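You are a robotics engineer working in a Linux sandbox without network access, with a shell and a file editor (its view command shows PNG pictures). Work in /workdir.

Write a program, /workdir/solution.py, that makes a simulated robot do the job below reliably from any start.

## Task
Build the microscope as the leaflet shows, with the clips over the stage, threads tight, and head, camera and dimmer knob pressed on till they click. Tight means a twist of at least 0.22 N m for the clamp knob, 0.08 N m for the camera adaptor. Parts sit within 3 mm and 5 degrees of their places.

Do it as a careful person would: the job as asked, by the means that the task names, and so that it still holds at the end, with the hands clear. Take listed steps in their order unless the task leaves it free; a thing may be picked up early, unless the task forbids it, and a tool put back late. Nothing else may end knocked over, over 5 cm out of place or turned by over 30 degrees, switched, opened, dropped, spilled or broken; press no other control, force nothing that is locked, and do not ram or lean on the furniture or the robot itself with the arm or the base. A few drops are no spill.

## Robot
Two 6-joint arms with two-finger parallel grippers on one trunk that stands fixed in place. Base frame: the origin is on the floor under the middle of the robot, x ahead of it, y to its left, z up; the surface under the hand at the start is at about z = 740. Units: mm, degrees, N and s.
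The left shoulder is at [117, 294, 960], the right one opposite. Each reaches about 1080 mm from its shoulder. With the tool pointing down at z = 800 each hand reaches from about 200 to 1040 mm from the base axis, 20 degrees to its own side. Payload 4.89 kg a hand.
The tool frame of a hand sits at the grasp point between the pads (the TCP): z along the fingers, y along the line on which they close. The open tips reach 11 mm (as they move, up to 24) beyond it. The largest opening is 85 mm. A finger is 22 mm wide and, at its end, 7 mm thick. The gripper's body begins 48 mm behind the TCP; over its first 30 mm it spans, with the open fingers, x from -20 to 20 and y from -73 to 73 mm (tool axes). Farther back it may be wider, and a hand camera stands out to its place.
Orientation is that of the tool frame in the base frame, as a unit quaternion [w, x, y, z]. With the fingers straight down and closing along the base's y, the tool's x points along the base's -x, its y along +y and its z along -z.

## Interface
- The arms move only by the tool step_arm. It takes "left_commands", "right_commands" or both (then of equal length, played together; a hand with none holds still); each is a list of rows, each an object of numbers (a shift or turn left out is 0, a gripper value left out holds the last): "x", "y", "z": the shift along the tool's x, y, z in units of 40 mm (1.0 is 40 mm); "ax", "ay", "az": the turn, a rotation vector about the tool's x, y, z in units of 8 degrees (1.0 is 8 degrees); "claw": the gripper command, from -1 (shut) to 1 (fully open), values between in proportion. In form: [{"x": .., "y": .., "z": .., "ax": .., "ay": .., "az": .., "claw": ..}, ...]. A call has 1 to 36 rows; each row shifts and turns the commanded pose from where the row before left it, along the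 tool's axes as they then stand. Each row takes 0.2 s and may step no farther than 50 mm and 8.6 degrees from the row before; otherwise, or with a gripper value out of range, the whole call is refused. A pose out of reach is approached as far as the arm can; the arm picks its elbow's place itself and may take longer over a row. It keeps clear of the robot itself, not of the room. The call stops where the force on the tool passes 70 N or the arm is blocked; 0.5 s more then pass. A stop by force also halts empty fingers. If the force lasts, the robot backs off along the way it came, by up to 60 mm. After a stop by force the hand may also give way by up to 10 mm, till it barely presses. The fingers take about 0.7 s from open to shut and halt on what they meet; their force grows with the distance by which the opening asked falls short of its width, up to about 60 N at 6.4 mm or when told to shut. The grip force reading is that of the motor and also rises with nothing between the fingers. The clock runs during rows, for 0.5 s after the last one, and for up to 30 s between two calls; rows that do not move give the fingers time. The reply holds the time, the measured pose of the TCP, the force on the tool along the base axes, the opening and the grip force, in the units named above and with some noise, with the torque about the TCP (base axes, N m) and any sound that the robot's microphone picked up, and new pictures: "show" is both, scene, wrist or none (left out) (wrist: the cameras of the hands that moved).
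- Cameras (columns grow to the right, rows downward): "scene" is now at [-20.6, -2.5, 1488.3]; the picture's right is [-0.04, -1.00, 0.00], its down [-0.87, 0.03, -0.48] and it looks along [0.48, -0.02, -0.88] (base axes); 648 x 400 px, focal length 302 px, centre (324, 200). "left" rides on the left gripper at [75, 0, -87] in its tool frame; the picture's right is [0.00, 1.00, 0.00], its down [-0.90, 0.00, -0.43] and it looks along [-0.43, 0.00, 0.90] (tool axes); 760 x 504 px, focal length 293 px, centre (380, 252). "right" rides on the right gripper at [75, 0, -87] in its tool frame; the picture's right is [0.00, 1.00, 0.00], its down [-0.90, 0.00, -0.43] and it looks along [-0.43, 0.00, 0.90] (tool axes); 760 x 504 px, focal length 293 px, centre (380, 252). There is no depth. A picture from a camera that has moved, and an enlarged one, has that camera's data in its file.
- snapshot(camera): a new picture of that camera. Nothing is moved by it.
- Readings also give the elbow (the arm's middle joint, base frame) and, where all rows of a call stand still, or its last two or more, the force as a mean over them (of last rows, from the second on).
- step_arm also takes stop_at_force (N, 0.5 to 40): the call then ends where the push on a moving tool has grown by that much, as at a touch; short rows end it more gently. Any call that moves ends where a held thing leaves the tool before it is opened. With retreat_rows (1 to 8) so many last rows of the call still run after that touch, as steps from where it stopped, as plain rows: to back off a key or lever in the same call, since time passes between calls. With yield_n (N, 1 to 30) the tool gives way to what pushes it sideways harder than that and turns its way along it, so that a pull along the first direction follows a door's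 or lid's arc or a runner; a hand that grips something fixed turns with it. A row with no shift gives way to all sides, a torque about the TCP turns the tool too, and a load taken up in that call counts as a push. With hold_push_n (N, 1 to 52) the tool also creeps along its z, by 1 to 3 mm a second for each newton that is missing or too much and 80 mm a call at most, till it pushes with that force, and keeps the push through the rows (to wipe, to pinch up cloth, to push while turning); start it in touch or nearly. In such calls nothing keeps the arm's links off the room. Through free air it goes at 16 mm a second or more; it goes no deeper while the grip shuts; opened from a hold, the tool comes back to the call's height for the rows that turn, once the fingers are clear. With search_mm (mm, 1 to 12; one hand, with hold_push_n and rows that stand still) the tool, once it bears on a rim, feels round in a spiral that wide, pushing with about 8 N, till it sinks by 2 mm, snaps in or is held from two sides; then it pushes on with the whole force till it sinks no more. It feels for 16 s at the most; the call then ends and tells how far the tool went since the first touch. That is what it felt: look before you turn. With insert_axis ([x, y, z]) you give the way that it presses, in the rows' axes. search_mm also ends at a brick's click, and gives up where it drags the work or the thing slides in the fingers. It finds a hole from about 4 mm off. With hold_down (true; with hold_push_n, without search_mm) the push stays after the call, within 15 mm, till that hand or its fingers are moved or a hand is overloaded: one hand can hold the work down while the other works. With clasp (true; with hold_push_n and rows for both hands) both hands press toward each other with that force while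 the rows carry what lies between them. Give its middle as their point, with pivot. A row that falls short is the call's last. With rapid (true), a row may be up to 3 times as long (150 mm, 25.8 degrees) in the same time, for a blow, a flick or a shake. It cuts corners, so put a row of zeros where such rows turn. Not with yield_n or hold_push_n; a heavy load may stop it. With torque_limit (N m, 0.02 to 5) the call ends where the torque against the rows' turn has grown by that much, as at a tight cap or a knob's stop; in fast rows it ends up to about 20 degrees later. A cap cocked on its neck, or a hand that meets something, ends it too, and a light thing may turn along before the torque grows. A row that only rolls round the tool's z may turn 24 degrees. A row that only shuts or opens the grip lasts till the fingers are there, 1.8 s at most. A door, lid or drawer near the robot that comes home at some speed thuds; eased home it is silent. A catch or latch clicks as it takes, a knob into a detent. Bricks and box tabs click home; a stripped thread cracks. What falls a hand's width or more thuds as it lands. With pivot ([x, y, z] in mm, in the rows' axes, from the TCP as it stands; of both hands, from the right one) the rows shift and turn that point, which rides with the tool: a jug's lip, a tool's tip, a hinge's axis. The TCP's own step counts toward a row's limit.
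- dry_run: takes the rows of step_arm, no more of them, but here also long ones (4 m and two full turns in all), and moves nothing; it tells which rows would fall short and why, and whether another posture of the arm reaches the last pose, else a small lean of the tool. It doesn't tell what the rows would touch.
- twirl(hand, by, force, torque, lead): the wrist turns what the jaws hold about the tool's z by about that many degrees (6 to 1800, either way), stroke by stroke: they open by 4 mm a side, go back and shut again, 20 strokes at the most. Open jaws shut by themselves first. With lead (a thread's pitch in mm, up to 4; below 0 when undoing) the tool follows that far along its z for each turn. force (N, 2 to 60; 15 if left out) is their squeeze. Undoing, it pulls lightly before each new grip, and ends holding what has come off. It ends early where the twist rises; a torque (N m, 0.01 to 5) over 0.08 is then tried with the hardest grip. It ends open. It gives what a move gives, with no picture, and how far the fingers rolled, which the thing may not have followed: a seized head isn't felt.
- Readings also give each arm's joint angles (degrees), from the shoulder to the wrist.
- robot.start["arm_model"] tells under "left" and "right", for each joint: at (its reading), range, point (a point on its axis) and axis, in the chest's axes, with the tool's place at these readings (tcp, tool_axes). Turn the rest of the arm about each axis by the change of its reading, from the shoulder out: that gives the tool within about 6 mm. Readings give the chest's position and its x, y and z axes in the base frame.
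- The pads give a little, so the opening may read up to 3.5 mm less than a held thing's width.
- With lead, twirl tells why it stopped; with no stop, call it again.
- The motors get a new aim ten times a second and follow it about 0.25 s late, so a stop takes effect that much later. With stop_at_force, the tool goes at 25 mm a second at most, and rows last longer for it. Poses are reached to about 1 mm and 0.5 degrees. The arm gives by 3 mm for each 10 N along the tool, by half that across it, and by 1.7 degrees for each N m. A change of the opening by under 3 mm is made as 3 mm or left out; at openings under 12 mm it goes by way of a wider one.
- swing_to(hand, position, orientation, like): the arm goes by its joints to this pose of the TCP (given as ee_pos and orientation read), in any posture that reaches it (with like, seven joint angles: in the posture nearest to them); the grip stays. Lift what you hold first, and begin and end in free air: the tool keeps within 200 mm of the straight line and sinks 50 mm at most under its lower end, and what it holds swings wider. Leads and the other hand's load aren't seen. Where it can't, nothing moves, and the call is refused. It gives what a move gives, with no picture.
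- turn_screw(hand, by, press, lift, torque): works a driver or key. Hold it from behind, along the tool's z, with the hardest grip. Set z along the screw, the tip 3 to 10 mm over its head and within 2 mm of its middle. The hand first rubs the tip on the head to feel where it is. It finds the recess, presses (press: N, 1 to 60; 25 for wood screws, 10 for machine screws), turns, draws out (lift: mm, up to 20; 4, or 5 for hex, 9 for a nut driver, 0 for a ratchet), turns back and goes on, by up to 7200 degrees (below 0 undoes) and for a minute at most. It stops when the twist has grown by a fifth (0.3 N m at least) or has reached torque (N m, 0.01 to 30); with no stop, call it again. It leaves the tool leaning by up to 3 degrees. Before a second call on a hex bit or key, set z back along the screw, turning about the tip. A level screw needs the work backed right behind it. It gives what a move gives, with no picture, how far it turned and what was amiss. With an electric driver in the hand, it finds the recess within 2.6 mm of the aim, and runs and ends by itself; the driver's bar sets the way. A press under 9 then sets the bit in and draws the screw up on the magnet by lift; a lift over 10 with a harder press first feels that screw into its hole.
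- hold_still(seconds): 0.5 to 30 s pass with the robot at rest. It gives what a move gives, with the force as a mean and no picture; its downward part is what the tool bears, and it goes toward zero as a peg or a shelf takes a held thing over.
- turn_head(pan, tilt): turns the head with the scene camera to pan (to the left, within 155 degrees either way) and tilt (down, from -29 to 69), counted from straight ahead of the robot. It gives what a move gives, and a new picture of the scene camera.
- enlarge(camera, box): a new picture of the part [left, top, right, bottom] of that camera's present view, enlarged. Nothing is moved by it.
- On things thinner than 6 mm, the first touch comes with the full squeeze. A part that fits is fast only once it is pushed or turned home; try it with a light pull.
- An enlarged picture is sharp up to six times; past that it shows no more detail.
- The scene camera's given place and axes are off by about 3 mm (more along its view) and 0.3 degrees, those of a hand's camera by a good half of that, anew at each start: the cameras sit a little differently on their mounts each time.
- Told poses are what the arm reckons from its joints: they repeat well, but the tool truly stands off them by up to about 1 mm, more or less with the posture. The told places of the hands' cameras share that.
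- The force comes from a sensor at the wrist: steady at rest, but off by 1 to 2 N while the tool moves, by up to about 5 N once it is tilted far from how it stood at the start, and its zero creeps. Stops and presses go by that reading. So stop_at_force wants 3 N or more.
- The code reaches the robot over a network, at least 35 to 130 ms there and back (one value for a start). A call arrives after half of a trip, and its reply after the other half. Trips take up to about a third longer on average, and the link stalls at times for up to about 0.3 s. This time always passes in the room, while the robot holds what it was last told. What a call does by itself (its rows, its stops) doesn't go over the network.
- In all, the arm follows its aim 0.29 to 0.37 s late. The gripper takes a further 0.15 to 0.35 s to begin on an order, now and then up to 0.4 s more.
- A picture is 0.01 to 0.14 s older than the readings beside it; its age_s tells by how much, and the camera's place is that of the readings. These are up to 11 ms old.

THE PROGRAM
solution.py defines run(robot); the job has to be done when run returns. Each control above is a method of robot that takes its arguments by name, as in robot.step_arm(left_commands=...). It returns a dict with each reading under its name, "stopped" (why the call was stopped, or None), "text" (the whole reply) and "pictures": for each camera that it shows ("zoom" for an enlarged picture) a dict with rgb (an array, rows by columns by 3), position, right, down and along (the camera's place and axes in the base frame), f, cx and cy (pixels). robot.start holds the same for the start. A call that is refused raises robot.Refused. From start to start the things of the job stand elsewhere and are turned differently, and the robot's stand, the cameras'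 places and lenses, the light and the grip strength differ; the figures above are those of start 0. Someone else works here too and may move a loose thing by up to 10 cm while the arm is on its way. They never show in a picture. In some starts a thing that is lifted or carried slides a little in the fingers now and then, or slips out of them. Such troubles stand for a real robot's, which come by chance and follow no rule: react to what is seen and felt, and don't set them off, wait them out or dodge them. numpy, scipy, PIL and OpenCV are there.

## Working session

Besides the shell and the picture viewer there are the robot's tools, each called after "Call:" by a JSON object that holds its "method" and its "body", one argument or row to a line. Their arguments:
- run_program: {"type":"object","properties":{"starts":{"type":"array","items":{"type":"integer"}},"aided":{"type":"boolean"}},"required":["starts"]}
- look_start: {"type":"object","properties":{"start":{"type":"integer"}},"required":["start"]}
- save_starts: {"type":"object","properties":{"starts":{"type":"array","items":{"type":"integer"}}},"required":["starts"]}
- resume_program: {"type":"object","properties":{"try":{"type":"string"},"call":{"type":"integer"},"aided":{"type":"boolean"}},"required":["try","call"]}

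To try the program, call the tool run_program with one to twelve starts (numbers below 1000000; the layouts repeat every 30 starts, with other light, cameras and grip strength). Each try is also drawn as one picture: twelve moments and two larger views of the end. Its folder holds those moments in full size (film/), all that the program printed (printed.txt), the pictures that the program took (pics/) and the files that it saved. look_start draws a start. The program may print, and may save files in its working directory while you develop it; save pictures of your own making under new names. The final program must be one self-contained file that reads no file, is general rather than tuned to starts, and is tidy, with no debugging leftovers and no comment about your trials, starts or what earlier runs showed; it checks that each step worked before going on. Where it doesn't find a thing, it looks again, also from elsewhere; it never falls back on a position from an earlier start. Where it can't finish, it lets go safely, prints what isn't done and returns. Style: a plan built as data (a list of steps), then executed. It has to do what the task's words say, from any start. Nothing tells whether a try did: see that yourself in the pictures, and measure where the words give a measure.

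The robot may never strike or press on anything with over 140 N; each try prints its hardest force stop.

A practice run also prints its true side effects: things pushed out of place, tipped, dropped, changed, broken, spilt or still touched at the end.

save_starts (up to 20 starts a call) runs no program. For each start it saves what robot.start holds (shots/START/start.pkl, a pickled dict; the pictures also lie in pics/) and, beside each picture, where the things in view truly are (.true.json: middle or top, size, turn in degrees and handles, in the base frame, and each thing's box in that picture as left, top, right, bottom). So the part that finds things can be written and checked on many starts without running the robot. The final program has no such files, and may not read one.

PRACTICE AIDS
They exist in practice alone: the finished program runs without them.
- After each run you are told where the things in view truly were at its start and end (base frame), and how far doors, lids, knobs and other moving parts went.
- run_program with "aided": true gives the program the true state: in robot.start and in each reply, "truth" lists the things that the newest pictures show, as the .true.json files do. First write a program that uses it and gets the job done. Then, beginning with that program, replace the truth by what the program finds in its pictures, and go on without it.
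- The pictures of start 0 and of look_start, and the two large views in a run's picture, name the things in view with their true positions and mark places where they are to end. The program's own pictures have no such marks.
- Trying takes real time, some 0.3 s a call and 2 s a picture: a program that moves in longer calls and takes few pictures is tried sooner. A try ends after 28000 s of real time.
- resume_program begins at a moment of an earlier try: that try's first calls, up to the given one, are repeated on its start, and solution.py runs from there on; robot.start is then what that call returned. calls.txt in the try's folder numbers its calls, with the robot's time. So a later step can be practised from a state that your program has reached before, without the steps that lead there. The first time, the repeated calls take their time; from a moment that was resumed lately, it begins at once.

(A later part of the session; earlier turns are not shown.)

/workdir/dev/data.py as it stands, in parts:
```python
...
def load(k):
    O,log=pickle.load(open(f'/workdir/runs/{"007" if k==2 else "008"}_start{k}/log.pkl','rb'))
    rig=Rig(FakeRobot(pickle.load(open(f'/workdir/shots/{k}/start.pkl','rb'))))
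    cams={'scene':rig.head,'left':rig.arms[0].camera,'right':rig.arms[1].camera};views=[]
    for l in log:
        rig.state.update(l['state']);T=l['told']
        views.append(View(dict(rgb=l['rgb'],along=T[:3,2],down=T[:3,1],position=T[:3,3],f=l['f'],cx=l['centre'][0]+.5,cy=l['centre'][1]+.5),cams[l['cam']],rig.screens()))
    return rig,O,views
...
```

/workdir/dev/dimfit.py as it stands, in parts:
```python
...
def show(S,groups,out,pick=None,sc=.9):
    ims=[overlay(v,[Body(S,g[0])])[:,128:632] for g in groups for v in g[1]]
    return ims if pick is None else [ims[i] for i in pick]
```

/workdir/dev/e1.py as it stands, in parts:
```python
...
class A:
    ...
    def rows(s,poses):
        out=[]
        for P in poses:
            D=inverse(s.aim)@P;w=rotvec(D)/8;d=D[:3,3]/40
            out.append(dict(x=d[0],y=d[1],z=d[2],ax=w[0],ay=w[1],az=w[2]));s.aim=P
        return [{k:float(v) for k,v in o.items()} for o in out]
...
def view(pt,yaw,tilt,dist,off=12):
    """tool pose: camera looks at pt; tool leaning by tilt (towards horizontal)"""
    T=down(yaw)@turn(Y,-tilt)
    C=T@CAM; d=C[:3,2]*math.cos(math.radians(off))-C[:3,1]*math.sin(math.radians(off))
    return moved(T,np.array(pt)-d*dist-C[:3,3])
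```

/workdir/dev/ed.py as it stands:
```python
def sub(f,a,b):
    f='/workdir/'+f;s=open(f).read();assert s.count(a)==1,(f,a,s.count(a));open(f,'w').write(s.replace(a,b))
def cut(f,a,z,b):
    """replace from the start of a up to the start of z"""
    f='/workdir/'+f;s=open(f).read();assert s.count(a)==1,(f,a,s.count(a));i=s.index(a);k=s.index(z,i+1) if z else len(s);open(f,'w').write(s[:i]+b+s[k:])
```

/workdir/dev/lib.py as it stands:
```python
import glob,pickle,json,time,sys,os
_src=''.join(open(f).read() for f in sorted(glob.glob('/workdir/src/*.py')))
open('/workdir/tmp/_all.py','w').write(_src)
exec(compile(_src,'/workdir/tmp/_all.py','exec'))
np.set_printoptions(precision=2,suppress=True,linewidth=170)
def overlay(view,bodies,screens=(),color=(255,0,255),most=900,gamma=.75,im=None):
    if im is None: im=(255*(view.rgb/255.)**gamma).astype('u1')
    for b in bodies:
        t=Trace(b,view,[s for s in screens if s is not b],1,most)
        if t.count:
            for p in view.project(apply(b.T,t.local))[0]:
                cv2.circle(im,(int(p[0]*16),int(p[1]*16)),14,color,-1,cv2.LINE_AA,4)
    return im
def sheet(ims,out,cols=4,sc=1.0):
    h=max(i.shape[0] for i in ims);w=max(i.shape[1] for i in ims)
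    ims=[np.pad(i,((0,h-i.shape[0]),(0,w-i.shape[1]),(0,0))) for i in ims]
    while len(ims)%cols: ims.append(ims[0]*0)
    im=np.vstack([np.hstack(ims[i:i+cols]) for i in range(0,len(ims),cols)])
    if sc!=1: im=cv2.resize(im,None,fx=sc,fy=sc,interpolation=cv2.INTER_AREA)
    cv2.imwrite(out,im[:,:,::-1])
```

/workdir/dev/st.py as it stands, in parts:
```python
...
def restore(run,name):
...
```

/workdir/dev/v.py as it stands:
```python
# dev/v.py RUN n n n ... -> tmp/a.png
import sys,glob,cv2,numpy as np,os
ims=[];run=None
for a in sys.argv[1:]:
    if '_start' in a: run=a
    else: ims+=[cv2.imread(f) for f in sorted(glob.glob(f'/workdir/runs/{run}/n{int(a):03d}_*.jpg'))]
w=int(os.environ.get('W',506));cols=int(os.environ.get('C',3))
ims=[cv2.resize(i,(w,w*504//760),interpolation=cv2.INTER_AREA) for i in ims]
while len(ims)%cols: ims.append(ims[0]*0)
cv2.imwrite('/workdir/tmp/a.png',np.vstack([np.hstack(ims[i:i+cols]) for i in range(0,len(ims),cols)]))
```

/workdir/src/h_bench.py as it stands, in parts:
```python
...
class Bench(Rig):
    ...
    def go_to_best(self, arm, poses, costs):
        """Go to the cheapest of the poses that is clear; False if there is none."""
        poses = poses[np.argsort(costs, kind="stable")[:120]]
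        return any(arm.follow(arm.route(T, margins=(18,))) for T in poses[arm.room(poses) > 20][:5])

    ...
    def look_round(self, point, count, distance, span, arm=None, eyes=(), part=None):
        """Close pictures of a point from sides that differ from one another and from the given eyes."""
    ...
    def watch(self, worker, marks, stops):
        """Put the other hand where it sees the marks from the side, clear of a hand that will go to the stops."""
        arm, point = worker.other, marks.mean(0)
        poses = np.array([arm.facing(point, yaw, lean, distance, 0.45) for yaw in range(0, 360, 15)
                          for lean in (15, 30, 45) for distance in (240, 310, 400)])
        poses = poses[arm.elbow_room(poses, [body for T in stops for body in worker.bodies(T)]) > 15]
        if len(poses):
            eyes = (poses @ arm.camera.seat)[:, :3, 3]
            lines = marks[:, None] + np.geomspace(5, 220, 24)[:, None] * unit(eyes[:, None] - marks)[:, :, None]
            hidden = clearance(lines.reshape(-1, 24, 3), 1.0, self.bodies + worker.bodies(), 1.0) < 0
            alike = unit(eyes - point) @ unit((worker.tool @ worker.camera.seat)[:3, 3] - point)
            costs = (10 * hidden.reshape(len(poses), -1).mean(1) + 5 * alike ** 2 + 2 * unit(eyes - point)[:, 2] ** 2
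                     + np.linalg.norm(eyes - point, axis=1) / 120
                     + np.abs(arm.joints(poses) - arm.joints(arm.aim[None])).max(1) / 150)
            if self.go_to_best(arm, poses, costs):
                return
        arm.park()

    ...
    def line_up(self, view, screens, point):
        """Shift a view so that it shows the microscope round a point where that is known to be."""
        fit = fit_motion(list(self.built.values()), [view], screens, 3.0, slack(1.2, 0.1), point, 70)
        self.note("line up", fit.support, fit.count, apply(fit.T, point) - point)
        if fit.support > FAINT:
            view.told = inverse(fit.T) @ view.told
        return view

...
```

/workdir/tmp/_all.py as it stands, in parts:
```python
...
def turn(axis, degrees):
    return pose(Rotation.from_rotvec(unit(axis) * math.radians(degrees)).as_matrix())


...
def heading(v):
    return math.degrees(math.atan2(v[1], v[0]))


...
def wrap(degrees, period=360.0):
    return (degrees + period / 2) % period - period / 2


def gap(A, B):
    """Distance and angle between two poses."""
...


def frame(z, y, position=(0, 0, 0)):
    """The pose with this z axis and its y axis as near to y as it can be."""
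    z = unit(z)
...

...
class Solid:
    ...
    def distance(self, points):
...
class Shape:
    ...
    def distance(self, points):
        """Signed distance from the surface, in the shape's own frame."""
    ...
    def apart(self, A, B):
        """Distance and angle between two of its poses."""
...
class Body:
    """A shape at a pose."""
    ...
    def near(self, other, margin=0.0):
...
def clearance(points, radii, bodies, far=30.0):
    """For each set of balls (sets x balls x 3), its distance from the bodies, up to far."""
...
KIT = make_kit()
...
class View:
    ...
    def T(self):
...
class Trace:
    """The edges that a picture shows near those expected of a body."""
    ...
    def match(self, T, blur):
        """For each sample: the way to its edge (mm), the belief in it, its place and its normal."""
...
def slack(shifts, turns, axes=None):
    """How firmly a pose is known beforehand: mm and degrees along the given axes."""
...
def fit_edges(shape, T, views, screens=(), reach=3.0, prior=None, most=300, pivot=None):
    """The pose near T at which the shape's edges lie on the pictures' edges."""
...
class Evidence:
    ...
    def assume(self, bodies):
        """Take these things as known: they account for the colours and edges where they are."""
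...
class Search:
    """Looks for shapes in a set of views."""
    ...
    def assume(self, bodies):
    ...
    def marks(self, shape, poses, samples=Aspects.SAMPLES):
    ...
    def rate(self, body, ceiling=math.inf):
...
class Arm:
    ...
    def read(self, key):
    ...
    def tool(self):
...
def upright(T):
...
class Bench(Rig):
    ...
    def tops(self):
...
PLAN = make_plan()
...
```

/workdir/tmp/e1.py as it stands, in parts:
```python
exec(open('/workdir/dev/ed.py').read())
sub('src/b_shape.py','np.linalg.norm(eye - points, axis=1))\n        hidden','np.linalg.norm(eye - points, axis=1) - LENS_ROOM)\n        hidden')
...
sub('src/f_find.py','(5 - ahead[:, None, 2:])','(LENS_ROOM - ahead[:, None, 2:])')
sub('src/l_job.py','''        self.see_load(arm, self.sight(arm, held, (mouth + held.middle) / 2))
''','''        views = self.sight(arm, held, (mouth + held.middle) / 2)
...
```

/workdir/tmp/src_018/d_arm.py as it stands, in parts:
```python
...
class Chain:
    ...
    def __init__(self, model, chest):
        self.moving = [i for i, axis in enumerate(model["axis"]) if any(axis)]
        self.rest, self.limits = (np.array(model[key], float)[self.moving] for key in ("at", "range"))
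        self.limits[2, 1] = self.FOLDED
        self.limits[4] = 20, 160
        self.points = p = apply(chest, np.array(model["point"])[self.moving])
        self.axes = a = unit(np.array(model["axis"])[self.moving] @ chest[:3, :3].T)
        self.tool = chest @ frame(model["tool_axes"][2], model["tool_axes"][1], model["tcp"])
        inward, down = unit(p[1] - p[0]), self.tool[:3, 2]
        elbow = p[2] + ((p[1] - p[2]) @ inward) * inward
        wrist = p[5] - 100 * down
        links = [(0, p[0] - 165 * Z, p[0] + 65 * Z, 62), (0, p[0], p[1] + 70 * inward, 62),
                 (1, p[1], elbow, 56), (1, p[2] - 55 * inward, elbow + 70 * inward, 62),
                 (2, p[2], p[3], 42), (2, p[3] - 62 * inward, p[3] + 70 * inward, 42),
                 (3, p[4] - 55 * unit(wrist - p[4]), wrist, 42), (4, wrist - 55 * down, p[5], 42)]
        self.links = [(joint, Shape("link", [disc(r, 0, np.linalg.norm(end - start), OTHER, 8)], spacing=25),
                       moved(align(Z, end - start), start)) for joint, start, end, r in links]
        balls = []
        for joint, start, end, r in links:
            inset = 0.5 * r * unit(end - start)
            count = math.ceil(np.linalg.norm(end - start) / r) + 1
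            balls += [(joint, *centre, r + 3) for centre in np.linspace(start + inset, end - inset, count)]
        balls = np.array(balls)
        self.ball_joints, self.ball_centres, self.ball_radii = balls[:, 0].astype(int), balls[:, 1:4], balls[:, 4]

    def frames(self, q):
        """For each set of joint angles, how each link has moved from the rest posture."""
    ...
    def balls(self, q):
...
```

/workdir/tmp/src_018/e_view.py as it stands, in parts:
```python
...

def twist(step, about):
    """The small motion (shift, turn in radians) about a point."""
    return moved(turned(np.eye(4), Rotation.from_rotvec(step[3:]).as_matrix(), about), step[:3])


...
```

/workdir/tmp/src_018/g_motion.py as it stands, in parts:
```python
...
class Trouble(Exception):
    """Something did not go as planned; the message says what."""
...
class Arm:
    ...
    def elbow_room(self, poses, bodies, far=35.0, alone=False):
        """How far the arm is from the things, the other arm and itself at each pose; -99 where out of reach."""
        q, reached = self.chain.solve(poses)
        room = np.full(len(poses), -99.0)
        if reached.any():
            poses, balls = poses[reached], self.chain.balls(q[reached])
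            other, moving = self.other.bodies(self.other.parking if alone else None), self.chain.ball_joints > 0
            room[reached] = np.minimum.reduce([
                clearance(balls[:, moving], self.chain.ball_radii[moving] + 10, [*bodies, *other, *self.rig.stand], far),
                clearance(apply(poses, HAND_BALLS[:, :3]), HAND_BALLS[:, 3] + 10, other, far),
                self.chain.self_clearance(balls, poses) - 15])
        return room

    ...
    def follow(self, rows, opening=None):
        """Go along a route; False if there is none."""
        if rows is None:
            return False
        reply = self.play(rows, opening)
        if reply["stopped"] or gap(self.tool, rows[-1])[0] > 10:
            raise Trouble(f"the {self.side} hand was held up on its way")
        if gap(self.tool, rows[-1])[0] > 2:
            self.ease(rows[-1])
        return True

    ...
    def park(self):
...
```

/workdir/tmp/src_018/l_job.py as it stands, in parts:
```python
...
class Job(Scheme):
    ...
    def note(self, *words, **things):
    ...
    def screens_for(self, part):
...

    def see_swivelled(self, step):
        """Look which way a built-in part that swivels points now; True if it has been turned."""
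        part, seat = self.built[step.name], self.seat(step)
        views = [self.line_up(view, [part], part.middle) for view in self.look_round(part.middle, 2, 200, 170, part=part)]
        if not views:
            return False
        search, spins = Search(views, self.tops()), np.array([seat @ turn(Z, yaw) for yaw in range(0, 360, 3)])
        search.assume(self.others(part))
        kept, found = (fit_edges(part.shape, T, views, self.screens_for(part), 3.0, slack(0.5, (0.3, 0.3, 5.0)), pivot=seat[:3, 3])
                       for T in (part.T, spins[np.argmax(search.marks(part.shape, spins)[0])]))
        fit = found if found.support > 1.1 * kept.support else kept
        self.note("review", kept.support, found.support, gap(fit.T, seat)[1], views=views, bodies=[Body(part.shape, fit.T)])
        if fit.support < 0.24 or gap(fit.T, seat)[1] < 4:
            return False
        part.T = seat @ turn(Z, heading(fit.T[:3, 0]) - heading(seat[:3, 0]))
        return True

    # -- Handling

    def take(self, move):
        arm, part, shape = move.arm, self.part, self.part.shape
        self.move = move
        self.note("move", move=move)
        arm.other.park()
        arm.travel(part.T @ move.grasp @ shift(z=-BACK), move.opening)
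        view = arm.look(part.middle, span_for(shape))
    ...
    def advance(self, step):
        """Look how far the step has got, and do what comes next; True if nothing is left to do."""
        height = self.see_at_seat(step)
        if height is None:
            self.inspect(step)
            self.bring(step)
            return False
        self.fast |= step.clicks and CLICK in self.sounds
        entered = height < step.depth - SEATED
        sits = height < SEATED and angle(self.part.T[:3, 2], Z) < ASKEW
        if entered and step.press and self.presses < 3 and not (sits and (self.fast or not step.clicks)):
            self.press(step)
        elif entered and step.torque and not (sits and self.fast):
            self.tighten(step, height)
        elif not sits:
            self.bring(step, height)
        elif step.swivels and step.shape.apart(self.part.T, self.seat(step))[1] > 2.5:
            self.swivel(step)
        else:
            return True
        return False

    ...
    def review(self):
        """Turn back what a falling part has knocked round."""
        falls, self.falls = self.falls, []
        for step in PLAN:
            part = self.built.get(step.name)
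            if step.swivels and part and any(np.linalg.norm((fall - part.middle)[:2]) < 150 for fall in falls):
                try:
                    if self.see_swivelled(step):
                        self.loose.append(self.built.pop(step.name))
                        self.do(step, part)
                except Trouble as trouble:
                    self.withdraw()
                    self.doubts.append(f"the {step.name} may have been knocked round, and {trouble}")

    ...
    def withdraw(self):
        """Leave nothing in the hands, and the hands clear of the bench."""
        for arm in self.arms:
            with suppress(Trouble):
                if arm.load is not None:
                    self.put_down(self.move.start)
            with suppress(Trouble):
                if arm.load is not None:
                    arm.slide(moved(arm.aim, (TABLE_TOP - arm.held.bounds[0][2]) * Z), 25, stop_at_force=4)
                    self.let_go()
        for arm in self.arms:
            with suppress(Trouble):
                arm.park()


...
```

```bash
cd /workdir && cat > dev/t4.py <<'E'
exec(open('/workdir/dev/st.py').read())
import re
cases=[]
for d in sorted(glob.glob('/workdir/runs/01[3-9]_start*')):
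    run=os.path.basename(d);step=None
    if not os.path.exists(d+'/start.pkl') and int(run.split('start')[1])>=20: continue
    for l in open(d+'/log.txt'):
        if l.startswith('== '): step=l
        m=re.search(r'(check|review) .*\[(\d+)\]$',l.strip())
        if m and ('stage clip' in step or m.group(1)=='review'): cases.append((run,int(m.group(2)),m.group(1)))
print(len(cases))
LEAF=np.linalg.norm(KIT['stage clip'].edges[:,:2],axis=1)>9
def leaf_support(T,views,screens):
    b=Body(KIT['stage clip'],T);out=[]
    for v in views:
        t=Trace(b,v,screens,1.0,120,LEAF)
        if t.count>5: out.append(t.match(T,0.3)[1])
    return np.concatenate(out).mean() if out else 0
for run,n,kind in cases:
    job=restore(run,f'n{n:03d}');P=pickle.load(open(f'/workdir/runs/{run}/n{n:03d}.pkl','rb'))
    part=job.noted[0]
    c=[t for t in P['truth'] or [] if t['name']=='stage clip' and 'centre' in t]
    if not c: continue
    t=min(c,key=lambda t:np.linalg.norm(part.middle-t['centre']))
    if np.linalg.norm(part.middle-t['centre'])>30 or t.get('tilt',0)>3: continue
    true=t.get('yaw',t.get('turn',0))+90
    others=[b for b in job.bodies if not(b.shape is part.shape and np.linalg.norm(b.T[:3,3]-part.T[:3,3])<8)]
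    screens=[b for b in others if b.shape.spacing<=3 and b.near(part,60)]
    seat=upright(part.T);yaws=np.arange(0,360,3)
    search=Search(job.views,job.tops());search.assume(others)
    spins=np.array([seat@turn(Z,y) for y in yaws]);m=search.marks(part.shape,spins)[0]
    best=spins[m.argmax()]
    fits=[fit_edges(part.shape,T,job.views,screens,3.0,slack(0.5,(0.3,0.3,5.0)),pivot=seat[:3,3]) for T in (seat,best)]
    e=lambda T:round(wrap(heading(T[:3,0])-true),1)
    print(run,n,kind,len(job.views),'was',e(seat),'marks',e(best),'fits',[(e(f.T),round(f.support,2),round(float(leaf_support(f.T,job.views,screens)),2),round(search.rate(Body(part.shape,f.T)).score)) for f in fits],flush=True)
E
OMP_NUM_THREADS=1 python dev/t4.py 2>&1 | cut -c1-150
```

```text
103
013_start0 17 check 2 was 0.8 marks 0.8 fits [(0.9, 0.35, 0.46, 902), (0.8, 0.35, 0.46, 897)]
013_start0 19 check 1 was -0.3 marks -0.3 fits [(-0.3, 0.33, 0.53, 1520), (-0.3, 0.33, 0.53, 1520)]
013_start0 28 check 2 was -0.4 marks -0.4 fits [(-0.4, 0.34, 0.44, 1291), (-0.4, 0.34, 0.43, 1306)]
013_start13 17 check 2 was 0.4 marks 0.4 fits [(0.4, 0.41, 0.61, 603), (0.4, 0.42, 0.61, 650)]
013_start13 19 check 1 was 0.9 marks 0.9 fits [(0.2, 0.33, 0.5, 1359), (0.2, 0.33, 0.5, 1359)]
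013_start13 21 check 1 was -0.9 marks 2.1 fits [(-1.0, 0.41, 0.37, 634), (-0.9, 0.41, 0.37, 640)]
013_start13 27 check 2 was -1.1 marks -1.1 fits [(1.1, 0.39, 0.37, 1694), (1.0, 0.39, 0.37, 1700)]
013_start19 13 check 2 was 0.2 marks 0.2 fits [(0.3, 0.36, 0.43, 1327), (0.3, 0.36, 0.43, 1323)]
013_start19 21 check 2 was 0.9 marks 0.9 fits [(1.0, 0.39, 0.41, 1519), (1.0, 0.39, 0.41, 1537)]
013_start3 13 check 2 was 0.9 marks 12.9 fits [(-1.9, 0.24, 0.4, 26), (7.2, 0.23, 0.25, -364)]
013_start3 15 check 1 was 1.5 marks 1.5 fits [(1.4, 0.4, 0.46, 422), (1.4, 0.4, 0.46, 422)]
013_start3 19 check 2 was -0.3 marks -0.3 fits [(-0.9, 0.38, 0.45, 2422), (-0.9, 0.38, 0.45, 2401)]
013_start3 21 check 1 was 0.5 marks 0.5 fits [(0.3, 0.32, 0.55, 1172), (0.3, 0.32, 0.55, 1172)]
013_start3 23 check 1 was 1.1 marks -1.9 fits [(1.2, 0.25, 0.35, 407), (1.2, 0.25, 0.35, 401)]
015_start1 15 check 2 was 0.8 marks 3.8 fits [(0.7, 0.36, 0.54, 634), (0.7, 0.36, 0.55, 650)]
015_start1 17 check 1 was 1.7 marks 1.7 fits [(1.7, 0.42, 0.46, 272), (1.7, 0.42, 0.46, 272)]
015_start1 23 check 2 was 0.1 marks 0.1 fits [(1.0, 0.36, 0.37, 1512), (1.0, 0.36, 0.36, 1491)]
015_start2 12 check 2 was -1.2 marks -1.2 fits [(-1.0, 0.42, 0.47, 469), (-1.0, 0.42, 0.47, 469)]
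015_start2 14 check 1 was 1.2 marks 1.2 fits [(1.2, 0.38, 0.46, 562), (1.2, 0.38, 0.46, 562)]
015_start2 20 check 2 was 1.0 marks 1.0 fits [(0.9, 0.34, 0.53, 1765), (0.9, 0.32, 0.53, 1760)]
015_start2 22 check 1 was 0.6 marks 0.6 fits [(0.7, 0.25, 0.37, 165), (0.7, 0.26, 0.37, 165)]
015_start4 16 check 2 was -0.4 marks 2.6 fits [(-0.4, 0.41, 0.56, 726), (-0.4, 0.41, 0.56, 734)]
015_start4 18 check 1 was -0.8 marks -0.8 fits [(-0.8, 0.34, 0.52, 426), (-0.8, 0.34, 0.52, 426)]
015_start4 24 check 2 was 0.6 marks 0.6 fits [(-0.3, 0.39, 0.49, 1656), (-0.2, 0.38, 0.48, 1651)]
015_start5 17 check 2 was 1.0 marks 1.0 fits [(1.0, 0.4, 0.56, 1914), (1.0, 0.4, 0.56, 1921)]
015_start5 19 check 1 was 0.3 marks 0.3 fits [(-0.2, 0.36, 0.51, 1533), (-0.2, 0.36, 0.51, 1533)]
015_start5 21 check 1 was -1.2 marks 1.8 fits [(-1.3, 0.47, 0.33, 473), (1.5, 0.48, 0.42, 419)]
015_start5 27 check 2 was 0.1 marks 0.1 fits [(0.0, 0.38, 0.43, 1492), (0.0, 0.38, 0.44, 1539)]
015_start6 14 check 2 was -0.9 marks 2.1 fits [(0.7, 0.31, 0.42, 738), (0.5, 0.31, 0.43, 731)]
015_start6 16 check 1 was 0.2 marks 0.2 fits [(0.2, 0.42, 0.67, 414), (0.2, 0.42, 0.67, 414)]
015_start6 22 check 2 was 1.5 marks 1.5 fits [(1.3, 0.33, 0.38, 1323), (1.3, 0.33, 0.37, 1302)]
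016_start11 12 check 2 was -1.2 marks 1.8 fits [(-2.5, 0.29, 0.3, 285), (-2.4, 0.28, 0.3, 291)]
016_start11 14 check 1 was -0.7 marks -0.7 fits [(-0.7, 0.37, 0.38, 618), (-0.7, 0.36, 0.38, 618)]
016_start11 18 check 2 was -0.4 marks -0.4 fits [(-0.3, 0.27, 0.4, -294), (-0.3, 0.27, 0.41, -266)]
016_start11 20 check 1 was 0.6 marks 0.6 fits [(0.5, 0.47, 0.53, 998), (0.5, 0.47, 0.53, 998)]
016_start11 22 check 1 was 0.7 marks -2.3 fits [(0.8, 0.28, 0.38, 472), (0.7, 0.28, 0.38, 474)]
016_start12 12 check 2 was 1.4 marks 1.4 fits [(1.4, 0.25, 0.42, 569), (1.3, 0.24, 0.43, 553)]
016_start12 14 check 1 was -0.4 marks -0.4 fits [(-0.4, 0.35, 0.54, 1161), (-0.4, 0.36, 0.54, 1173)]
016_start12 24 check 2 was 0.2 marks 0.2 fits [(-0.1, 0.35, 0.47, 1964), (-0.0, 0.35, 0.47, 2015)]
016_start7 14 check 2 was -0.4 marks 2.6 fits [(-0.2, 0.41, 0.58, 793), (-0.2, 0.42, 0.57, 783)]
016_start7 16 check 1 was -0.7 marks -0.7 fits [(-0.8, 0.28, 0.42, 622), (-0.8, 0.28, 0.42, 622)]
016_start7 24 check 2 was 0.1 marks 0.1 fits [(-0.0, 0.42, 0.44, 1843), (-0.0, 0.41, 0.44, 1885)]
016_start7 26 check 1 was -0.9 marks -0.9 fits [(-0.9, 0.31, 0.34, 212), (-0.9, 0.31, 0.34, 212)]
016_start8 15 check 2 was 0.2 marks 3.2 fits [(0.3, 0.39, 0.55, 747), (0.3, 0.38, 0.55, 752)]
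016_start8 17 check 1 was 1.1 marks 1.1 fits [(1.0, 0.45, 0.51, 342), (1.0, 0.45, 0.51, 342)]
016_start8 23 check 2 was -0.1 marks -0.1 fits [(0.0, 0.33, 0.4, 1927), (0.0, 0.34, 0.4, 1943)]
016_start8 25 check 1 was 0.8 marks -2.2 fits [(0.9, 0.3, 0.31, 584), (-2.2, 0.3, 0.34, 706)]
016_start9 14 check 2 was 0.8 marks 3.8 fits [(0.7, 0.37, 0.54, 492), (0.8, 0.38, 0.54, 483)]
016_start9 16 check 1 was -0.9 marks -0.9 fits [(-1.0, 0.3, 0.49, 569), (-1.0, 0.3, 0.49, 569)]
016_start9 22 check 2 was -0.5 marks -0.5 fits [(0.8, 0.31, 0.44, 1127), (0.8, 0.31, 0.44, 1145)]
017_start10 32 check 2 was 1.9 marks 1.9 fits [(2.1, 0.36, 0.64, 1726), (2.2, 0.35, 0.62, 1753)]
017_start10 34 check 1 was -1.0 marks -1.0 fits [(-1.0, 0.33, 0.5, 799), (-1.0, 0.33, 0.49, 799)]
017_start10 42 check 2 was -1.2 marks -1.2 fits [(-1.6, 0.3, 0.46, 1642), (-1.6, 0.29, 0.46, 1655)]
017_start10 44 check 1 was 1.1 marks 1.1 fits [(1.2, 0.31, 0.36, 733), (1.2, 0.31, 0.36, 733)]
017_start14 13 check 2 was 0.3 marks 3.3 fits [(0.8, 0.31, 0.41, 253), (0.7, 0.31, 0.41, 237)]
017_start14 15 check 1 was -0.2 marks -0.2 fits [(-0.2, 0.31, 0.47, 1344), (-0.2, 0.31, 0.48, 1352)]
017_start14 21 check 2 was -0.5 marks -0.5 fits [(-0.5, 0.36, 0.42, 1375), (-0.5, 0.35, 0.42, 1323)]
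017_start14 27 review 2 was 1.1 marks 1.1 fits [(1.1, 0.3, 0.42, 925), (1.1, 0.3, 0.42, 964)]
017_start14 28 check 1 was -1.2 marks 1.8 fits [(-1.3, 0.39, 0.46, 1154), (-1.3, 0.39, 0.46, 1157)]
017_start14 30 check 1 was -1.0 marks 2.0 fits [(-1.2, 0.41, 0.37, 617), (-1.0, 0.41, 0.37, 631)]
017_start14 31 review 2 was 0.0 marks 0.0 fits [(0.0, 0.3, 0.4, 2684), (-0.0, 0.3, 0.39, 2777)]
017_start15 19 check 2 was 0.1 marks 0.1 fits [(0.2, 0.38, 0.36, 1446), (0.2, 0.38, 0.36, 1449)]
017_start15 21 check 1 was -1.2 marks -1.2 fits [(-1.3, 0.34, 0.5, 588), (-1.3, 0.34, 0.5, 588)]
017_start15 27 check 2 was 1.5 marks 1.5 fits [(1.6, 0.37, 0.52, 1751), (1.5, 0.37, 0.53, 1750)]
017_start15 29 check 1 was 0.7 marks -2.3 fits [(0.8, 0.27, 0.36, 436), (0.7, 0.27, 0.37, 428)]
017_start15 64 review 2 was -0.5 marks -0.5 fits [(-0.5, 0.33, 0.38, 1748), (-0.5, 0.33, 0.38, 1740)]
017_start15 65 review 2 was 0.3 marks 0.3 fits [(0.4, 0.35, 0.47, 1388), (0.4, 0.35, 0.47, 1388)]
017_start15 66 check 1 was 0.1 marks -5.9 fits [(0.2, 0.32, 0.55, 75), (0.1, 0.33, 0.55, 57)]
017_start15 68 check 1 was -1.8 marks -1.8 fits [(-2.0, 0.21, 0.0, 0), (-2.0, 0.21, 0.0, 0)]
017_start15 69 check 1 was -0.5 marks -0.5 fits [(-0.5, 0.36, 0.48, 1295), (-0.5, 0.36, 0.48, 1295)]
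017_start16 19 check 2 was 1.7 marks 1.7 fits [(1.6, 0.31, 0.45, 478), (1.6, 0.3, 0.45, 490)]
017_start16 21 check 1 was 1.0 marks 1.0 fits [(0.9, 0.4, 0.44, 319), (0.9, 0.4, 0.44, 319)]
017_start16 27 check 2 was 0.0 marks 0.0 fits [(-0.6, 0.29, 0.39, 1167), (-0.7, 0.29, 0.39, 1158)]
017_start17 19 check 2 was -1.0 marks -1.0 fits [(-1.5, 0.25, 0.34, 1249), (-1.2, 0.25, 0.33, 1320)]
017_start17 23 check 2 was 0.1 marks 0.1 fits [(-0.8, 0.3, 0.39, 1324), (1.5, 0.32, 0.42, 1442)]
017_start7 14 check 2 was 1.1 marks 1.1 fits [(1.0, 0.4, 0.4, 837), (1.0, 0.4, 0.39, 831)]
017_start7 16 check 1 was -0.5 marks -0.5 fits [(-0.6, 0.31, 0.49, 1038), (-0.6, 0.31, 0.49, 1038)]
017_start7 22 check 2 was 0.1 marks 0.1 fits [(0.2, 0.36, 0.41, 1863), (1.2, 0.38, 0.4, 1909)]
018_start10 35 check 2 was -1.3 marks -1.3 fits [(-1.4, 0.31, 0.31, 592), (-1.4, 0.32, 0.31, 592)]
018_start10 37 check 1 was 0.5 marks 0.5 fits [(0.5, 0.47, 0.48, 584), (0.5, 0.47, 0.48, 584)]
018_start10 45 check 2 was 0.5 marks 0.5 fits [(0.6, 0.34, 0.46, 788), (0.6, 0.34, 0.46, 791)]
018_start10 47 check 1 was -1.0 marks -4.0 fits [(-0.9, 0.33, 0.55, 230), (-1.9, 0.34, 0.56, 253)]
018_start10 49 check 1 was 1.3 marks 1.3 fits [(1.3, 0.51, 0.55, 729), (1.3, 0.51, 0.54, 729)]
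018_start10 51 check 1 was 0.9 marks -2.1 fits [(1.0, 0.28, 0.35, 584), (0.9, 0.28, 0.36, 569)]
018_start33 15 check 2 was -1.3 marks -1.3 fits [(-1.4, 0.37, 0.45, 734), (-1.4, 0.37, 0.45, 734)]
018_start33 17 check 1 was 0.6 marks -2.4 fits [(0.7, 0.43, 0.43, 454), (0.7, 0.43, 0.43, 464)]
018_start33 21 check 2 was 13.9 marks -1.1 fits [(12.0, 0.32, 0.16, -227), (-0.9, 0.41, 0.53, 506)]
018_start33 23 check 1 was 15.4 marks 0.4 fits [(15.4, 0.23, 0.08, 107), (-1.0, 0.27, 0.42, 965)]
018_start33 92 review 2 was -0.4 marks -0.4 fits [(-0.4, 0.3, 0.4, 1276), (-0.4, 0.29, 0.4, 1276)]
018_start33 93 check 1 was -0.7 marks -6.7 fits [(-0.6, 0.33, 0.56, -46), (-0.6, 0.33, 0.55, -43)]
018_start33 95 check 1 was 0.1 marks 0.1 fits [(0.2, 0.36, 0.56, 900), (0.2, 0.36, 0.56, 892)]
018_start33 104 review 2 was 0.5 marks 0.5 fits [(0.4, 0.34, 0.42, 1215), (0.5, 0.34, 0.43, 1184)]
018_start39 15 check 2 was 0.9 marks 0.9 fits [(0.8, 0.45, 0.54, 997), (0.8, 0.45, 0.54, 998)]
018_start39 17 check 1 was 0.3 marks 0.3 fits [(0.3, 0.33, 0.53, 1294), (0.3, 0.33, 0.52, 1294)]
018_start39 25 check 2 was -0.6 marks -0.6 fits [(1.6, 0.34, 0.4, 1226), (-0.6, 0.32, 0.38, 1265)]
018_start44 12 check 2 was 0.4 marks 3.4 fits [(0.5, 0.41, 0.5, 397), (0.5, 0.41, 0.5, 415)]
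018_start44 14 check 1 was -0.0 marks -0.0 fits [(0.0, 0.36, 0.53, 1304), (0.0, 0.36, 0.52, 1304)]
018_start44 20 check 2 was 0.3 marks 0.3 fits [(0.4, 0.37, 0.46, 1674), (0.4, 0.38, 0.46, 1698)]
018_start7 14 check 2 was 24.1 marks -152.9 fits [(22.9, 0.32, 0.22, 394), (-152.2, 0.3, 0.09, 612)]
018_start7 15 check 2 was 22.4 marks 1.4 fits [(22.2, 0.29, 0.05, 402), (-0.3, 0.38, 0.39, 1811)]
018_start7 17 check 1 was 22.2 marks 1.2 fits [(20.9, 0.26, 0.04, -61), (-0.6, 0.36, 0.52, 1253)]
018_start7 23 check 2 was -0.2 marks -0.2 fits [(0.6, 0.34, 0.41, 1821), (0.6, 0.34, 0.41, 1817)]
018_start7 59 review 2 was -0.1 marks -0.1 fits [(-0.1, 0.37, 0.49, 2019), (-0.1, 0.36, 0.49, 2045)]
```

```bash
cd /workdir && python - <<'E'
exec(open('dev/ed.py').read())
sub('src/e_view.py','''def twist(step, about):''','''def support_for(body, views, screens, wanted):
    """The share of the body's wanted edges that the pictures show."""
    traces = [Trace(body, view, screens, 1.0, 120, wanted) for view in views]
    beliefs = [trace.match(body.T, 0.3)[1] for trace in traces if trace.count > 5]
    return float(np.concatenate(beliefs).mean()) if beliefs else 0.0


def twist(step, about):''')
cut('src/l_job.py','''    def see_swivelled(self, step):''','''    # -- Handling''','''    def see_swivelled(self, step, part):
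        """By how many degrees a part that sits in its hole points off its place; its far end tells."""
        shape, screens, views = part.shape, self.screens_for(part), []
        far_end = np.linalg.norm(shape.edges[:, :2], axis=1) > shape.radius / 3
        for _ in range(3):
            views += [self.line_up(view, [part], part.middle) for view in self.look_round(
                part.middle, 2, 200, 170, eyes=[view.eye for view in views], part=part)]
            seat, search = self.seat(step), Search(views, self.tops())
            search.assume(self.others(part))
            spins = np.array([seat @ turn(Z, yaw) for yaw in range(0, 360, 3)])
            marks = search.marks(shape, spins)[0]
            peaks = np.flatnonzero(marks == ndimage.maximum_filter1d(marks, 9, mode="wrap"))
            fits = [fit_edges(shape, T, views, screens, 3.0, slack(0.5, (0.3, 0.3, 5.0)), pivot=seat[:3, 3]).T
                    for T in (part.T, *spins[peaks[np.argsort(-marks[peaks])[:3]]])]
            supports = [support_for(Body(shape, T), views, screens, far_end) for T in fits]
            by = wrap(heading(fits[np.argmax(supports)][:3, 0]) - heading(seat[:3, 0]))
            self.note("review", np.round(supports, 2), by, views=views, bodies=[Body(shape, seat @ turn(Z, by))])
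            if max(supports) > 0.28:
                part.T = seat @ turn(Z, by)
                return abs(by)
        raise Trouble(f"it doesn't show which way the {step.name} points")

''')
sub('src/l_job.py','''step.swivels and step.shape.apart(self.part.T, self.seat(step))[1] > 2.5:''','''step.swivels and self.see_swivelled(step, self.part) > 2.5:''')
sub('src/l_job.py','''                    if self.see_swivelled(step):''','''                    if self.see_swivelled(step, part) > 3.5:''')
sub('src/l_job.py','''        """Turn back what a falling part has knocked round."""
        falls, self.falls = self.falls, []
        for step in PLAN:
            part = self.built.get(step.name)
            if step.swivels and part and any(np.linalg.norm((fall - part.middle)[:2]) < 150 for fall in falls):''','''        """After a fall near them, and at the end, turn back the parts that have been knocked round."""
        falls, self.falls = self.falls, []
        for step in [step for step in PLAN if step.swivels and step.name in self.built]:
            part = self.built[step.name]
            if not self.todo or any(np.linalg.norm((fall - part.middle)[:2]) < 150 for fall in falls):''')
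# arm margins
sub('src/g_motion.py','''                clearance(balls[:, moving], self.chain.ball_radii[moving] + 10, [*bodies, *other, *self.rig.stand], far),
''','''                clearance(balls[:, moving], (self.chain.ball_radii + self.chain.berths)[moving], bodies, far),
                clearance(balls[:, moving], self.chain.ball_radii[moving] + 10, [*other, *self.rig.stand], far),
''')
sub('src/d_arm.py','''self.ball_radii = balls[:, 0].astype(int), balls[:, 1:4], balls[:, 4]
''','''self.ball_radii = balls[:, 0].astype(int), balls[:, 1:4], balls[:, 4]
        self.berths = np.array([10, 10, 35, 25, 12])[self.ball_joints]      # what each link keeps from things
''')
sub('src/g_motion.py','''gap(self.tool, rows[-1])[0] > 10:''','''gap(self.tool, rows[-1])[0] > 20:''')
sub('src/h_bench.py','''            if self.go_to_best(arm, poses, costs):
                return
        arm.park()''','''            with suppress(Trouble):
                if self.go_to_best(arm, poses, costs):
                    return
        arm.park()''')
E
grep -n "elbow_room" src/*.py; W=330 bash dev/lg.sh 018_start44 | sed -n '/^== 18/,$p' | grep -v "hardest press" | head -48
```

```text
src/g_motion.py:116:    def elbow_room(self, poses, bodies, far=35.0, alone=False):
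src/g_motion.py:132:        room = self.elbow_room(poses, self.rig.bodies)
src/h_bench.py:239:        poses = poses[arm.elbow_room(poses, [body for T in stops for body in worker.bodies(T)]) > 15]
src/i_grasp.py:158:                costs[live] += nearness(arm.elbow_room(poses[live], self.things + self.floor, alone=True), 4, 6.0, 35)
src/l_job.py:323:                 + 1e3 * (np.minimum(hand_room(arc, arm.opening, self.bodies), arm.elbow_room(arc, self.bodies)) < 0).sum()
== 18 left eye cup call 700 t 1674 real 2662
 1690s inspect True [ 362.7 -215.1 755.7] 30.60 ERR [-0.6 2. -0.2] tilt 31 31 [93]
 1690s move left w 35 open 49.00 cost 7.69 slants [16. 15.] tip [0.6 1.4 6.6] cam 170 to [529. 61. 972.] 0
 1706s hover 0.65 [-0.49 -1.41 0.07] 0.50 ERR [-1.2 0.5 -0.2] tilt 31 31 [94]
 1712s grip 29.90 35 4.5 [-0.7 -1.2 0.7]
 1723s track 0.57 367 [-0.48 -2.24 0. ] 0.26
 1723s track 0.44 247 [-0.05 0.37 0. ] -0.56
 1723s line up 0.51 733 [-0.35 1.85 1.37]
 1723s load [0.26, 0.2, 0.2, 0.24, 0.25, 0.26, 0.27, 0.27, 0.12, 0.14, 0.13, 0.16] 412 [ 0.36 -0.06 -0.47] [0.09 0.64 0.77] ERR [-0.3 0.3 -0.8] tilt 0 1 PRIOR [-0.7 0.3 -0.3] [95]
 1729s touch 7.34 8.70 [-0.3 -0.5 -0.6]
 # 723 step_arm 10 3 | the left tool went since the first touch: [-0.6, 2.0, -0.3]
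 1747s searched -0.95 [ 0.5 -2. 8.3]
 1749s down -1.36 [-0.4 -1.2 21.7]
 1753s track 0.59 359 [0.22 0.2 0. ] 0.46
 1753s track 0.52 151 [-0.26 0.51 0. ] -0.20
 1753s line up 0.55 616 [0.27 1.55 1.28]
 1753s check [0.6, 0.5, 0.23] 500 [ 0.04 0.26 -0.05] [-0.2 -0.18 -0.02] lean 0.60 0.53 ERR [-0.9 -0.4 -0.7] tilt 0 0 [96]
 1753s colours 0.36 -0.05
== 19 right eye cup call 729 t 1753 real 2830
 1767s inspect True [ 558.1 -286.2 758.8] 0.50 ERR [ 0.1 0.8 -0.2] tilt 1 0 [97]
 1767s move right w 35 open 49.00 cost 4.94 slants [1. 0.] tip [0. 0. 6.1] cam -172 to [528. -9. 972.] 0
 1771s hover 0.60 [-0.01 0.07 -0.09] 0.15 ERR [ 0. 0.9 -0.3] tilt 1 0 [98]
 1776s grip 30.40 35 4.6 [ 1.3 -0.4 1.3]
 1789s track 0.47 449 [1.36 1.42 0. ] 0.15
 1789s track 0.49 271 [-0.05 0.73 0. ] 0.07
 1789s line up 0.43 424 [-0.66 -1.29 0.77]
 1789s load [0.12, 0.12, 0.14, 0.14, 0.19, 0.12, 0.21, 0.22, 0.1, 0.09, 0.08, 0.1] 377 [-1.12 -0.15 -2.37] [-0.42 0.31 -0.24] ERR [-2.1 0.1 -2.9] tilt 1 1 PRIOR [-1. 0.2 -0.6] [99]
 1795s touch 4.73 8.70 [ 1.5 -0.6 -0.1]
 # 751 step_arm 14 | stopped in row 3 (right hand): the held thing left the tool; the commanded pose is now the measured one
 1796s TROUBLE the eye cup slipped out of the right hand
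 1800s track 0.49 508 [ 0.05 -1.04 0. ] -0.09
 1800s track 0.41 455 [-0.01 0.55 0. ] 0.20
 1800s line up 0.46 486 [-0.75 -1.25 0.81]
 1800s check [0.12, 0.11, 0.09] 526 [ 0.44 -0.01 1.92] [-0.09 0.24 0.02] lean 0.15 4.49 ERR [-3.5 -1.1 -1.7] tilt 0 29 [100]
 1810s track 0.41 659 [ 0.36 -0.79 0. ] -0.12
 1810s track 0.44 521 [-0.8 1.02 0. ] 0.64
 1810s check [0.09, 0.1, 0.08] 290 [-0. 0.09 0.67] [-0.09 0.06 -0. ] lean 0.11 5.12 ERR [-4.5 -0.6 -2.9] tilt 0 29 [101]
 1814s track 0.39 455 [ 1.2 -1.71 0. ] -0.52
 1814s track 0.27 434 [-0.9 0.93 -0. ] 0.24
 1814s check [0.11, 0.1, 0.11] 247 [ 0.24 -0.07 0.38] [ 0.02 0.07 -0.01] lean 0.16 5.24 ERR [-4.3 -1.2 -3.2] tilt 0 29 [102]
 1814s TROUBLE 'int' object has no attribute 'T'
 if self.advance(step):
 if self.part is not None and self.examine(self.part, views):
 seen = self.recognise(part, views)
 guesses = [search.polish(part)]
 poses, scores = self.climb(shape, np.array(starts * 2), np.geomspace(5, 2, 5), 16, 48)
 scores = self.marks(shape, flat, samples)[0]
 shown, colour, edges = sum(evidence.judge(aspects_of(shape), poses, samples) for evidence in self.evidence).T
```

```bash
cd /workdir && W=520 C=3 python dev/v.py 018_start44 99 100 101 102
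```

```text
(no output)
```

View /workdir/tmp/a.png

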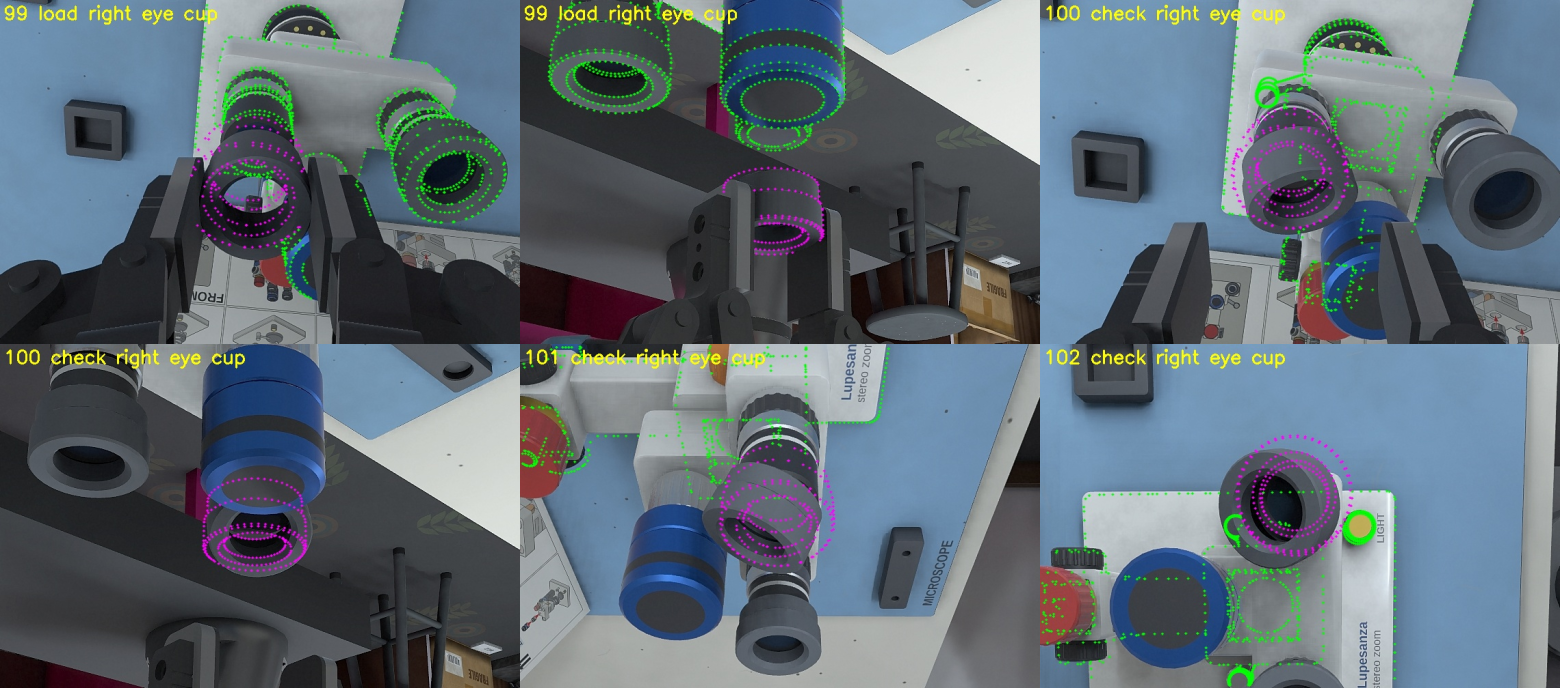

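```bash
cd /workdir && for d in runs/01[3-8]_start*; do awk -v r=$(basename $d) '/^== /{s=$0} s~/eye cup/ && / load /{sub(/.*load /,""); split($0,a,"]"); n=split(a[1],b,", "); m=0; for(i=2;i<=n;i++) if(b[i]+0>m) m=b[i]+0; x=$0; sub(/.*ERR/,"ERR",x); l=r" "b[1]" max "m" "x} s~/eye cup/ && / touch /{l=l" touch "$3} s~/eye cup/ && / searched /{l=l" S"} s~/eye cup/ && /TROUBLE/{l=l" TR"} s~/eye cup/ && / colours /{if(l!="")print l; l=""}' $d/log.txt; done | sed -E 's/ +/ /g' | cut -c1-140; grep -h -A12 "^== 1[01] " runs/017_start1[4-7]/log.txt | grep " touch "
```

```text
017_start14 [0.19 max 0.19 ERR [-1. 0.2 0.1] tilt 0 1 PRIOR [-1. 0.2 0.5] [94] touch 6.99 S
017_start14 [0.24 max 0.25 ERR [-1.9 0.2 -0.5] tilt 1 1 PRIOR [-1.6 0.2 -0.3] [98] touch 6.93 S
017_start15 [0.23 max 0.24 ERR [-0.7 0.5 -0.8] tilt 0 0 PRIOR [-0.7 0.7 -0.7] [103] touch 8.18 S
017_start15 [0.19 max 0.22 ERR [ 0.1 -0.4 -0.8] tilt 1 1 PRIOR [ 0.5 -0.1 -0.4] [107] touch 8.01 S
017_start16 [0.22 max 0.23 ERR [ 0.2 0.3 -0.7] tilt 1 1 PRIOR [ 0.1 0.4 -0.5] [97] touch 6.83 S
017_start16 [0.22 max 0.22 ERR [ 0.4 0.5 -0.2] tilt 1 1 PRIOR [ 0.5 0.5 -0.5] [101] touch 6.19
017_start17 [0.18 max 0.19 ERR [ 1.1 -0.2 -0.2] tilt 0 1 PRIOR [ 0.9 -0.2 -1.1] [86] touch 8.29 S
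017_start17 [0.2 max 0.2 ERR [ 0.7 0.6 -0.8] tilt 1 1 PRIOR [ 0.7 0.6 -1. ] [90] touch 7.94 S
018_start10 [0.15 max 0.15 ERR [ 0.4 -0.1 -0.2] tilt 0 1 PRIOR [ 0.6 -0.2 -0.1] [116] touch 7.13 S
018_start10 [0.23 max 0.24 ERR [-0.6 -0.2 -0.5] tilt 0 0 PRIOR [-0. -0. 0.8] [120] touch 7.68 S
018_start33 [0.2 max 0.21 ERR [-0.5 -0.3 -0.4] tilt 0 0 PRIOR [-0.4 -0.8 -0.6] [113] touch 8.48 S
018_start33 [0.26 max 0.26 ERR [ 0. 0.3 -1.1] tilt 0 1 PRIOR [-0.1 0.3 -1.1] [119] touch 7.26 S
018_start39 [0.24 max 0.25 ERR [1.1 0.1 0.2] tilt 0 0 PRIOR [1.6 0. 0.6] [92] touch 8.44 S
018_start39 [0.21 max 0.22 ERR [ 0.7 -0.1 -0.7] tilt 1 1 PRIOR [ 0.6 -0.2 0.1] [96] touch 7.00 S
018_start44 [0.26 max 0.27 ERR [-0.3 0.3 -0.8] tilt 0 1 PRIOR [-0.7 0.3 -0.3] [95] touch 7.34 S
 1012s touch 10.80 30 [-0.3  0.9 -1.6]
 1058s touch 2.05 10 [-0.3  1.1 -1.7]
 1202s touch 11.61 30 [-1.1  0.7 -2.6]
 1252s touch 10.28 10 [-0.1  0.3 -1.6]
 1102s touch 12.70 30 [ 0.2  0.2 -2.9]
 1149s touch 1.34 10 [ 0.9  0.6 -3.1]
 1178s touch 11.63 30 [ 0.2  0.8 -2.7]
 1226s touch 10.26 10 [ 0.6  0.8 -2.6]
```

```bash
cd /workdir && cat > dev/t5.py <<'E'
exec(open('/workdir/dev/st.py').read())
import re,copy
cases=[]
for d in sorted(glob.glob('/workdir/runs/01[3-9]_start*')):
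    run=os.path.basename(d);step=''
    for l in open(d+'/log.txt'):
        if l.startswith('== '): step=l
        m=re.search(r' load .*\[(\d+)\]$',l.strip())
        if m and 'eye cup' in step: cases.append((run,int(m.group(1))))
cup=KIT['eye cup']
def scaled(sx,sy):
    s=copy.copy(cup);k=np.array([sx,sy,1.]);s.edges=cup.edges*k;s.ways=cup.ways*k;s.skin=cup.skin*k
    s.distance=lambda p:cup.distance(np.asarray(p)/k)
    return s
if __name__=='__main__':
  print(len(cases))
  for run,n in cases[-7:]:
    job=restore(run,f'n{n:03d}');P=pickle.load(open(f'/workdir/runs/{run}/n{n:03d}.pkl','rb'))
    arm=[a for a in job.arms if a.load][0];tool=arm.tool;prior=P['prior']
    T=frame(prior[:3,2],tool[:3,1],prior[:3,3]);out=[]
    for sx,sy in ((1,1),(1,.93),(1,.87),(1.05,.87),(1.1,.87),(1.14,.87),(1.05,.93),(1.1,.82)):
        f=fit_edges(scaled(sx,sy),T,job.views,job.noted[1:],3.,slack((1.5,.3,1.2),(.5,1.5,.5),tool));out.append(round(f.support,2))
    print(run,n,round(arm.opening,1),out,flush=True)
E
OMP_NUM_THREADS=1 python dev/t5.py
```

```text
45
018_start10 120 29.6 [0.26, 0.3, 0.38, 0.25, 0.15, 0.15, 0.25, 0.24]
018_start33 113 30.4 [0.27, 0.32, 0.48, 0.17, 0.16, 0.13, 0.2, 0.23]
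018_start33 119 30.1 [0.27, 0.33, 0.5, 0.43, 0.36, 0.33, 0.28, 0.31]
018_start39 92 28.8 [0.25, 0.33, 0.48, 0.36, 0.32, 0.27, 0.29, 0.26]
018_start39 96 30.1 [0.21, 0.32, 0.45, 0.36, 0.31, 0.27, 0.26, 0.24]
018_start44 95 29.9 [0.32, 0.42, 0.56, 0.51, 0.43, 0.38, 0.34, 0.33]
018_start44 99 30.4 [0.27, 0.22, 0.45, 0.28, 0.24, 0.24, 0.18, 0.24]
```

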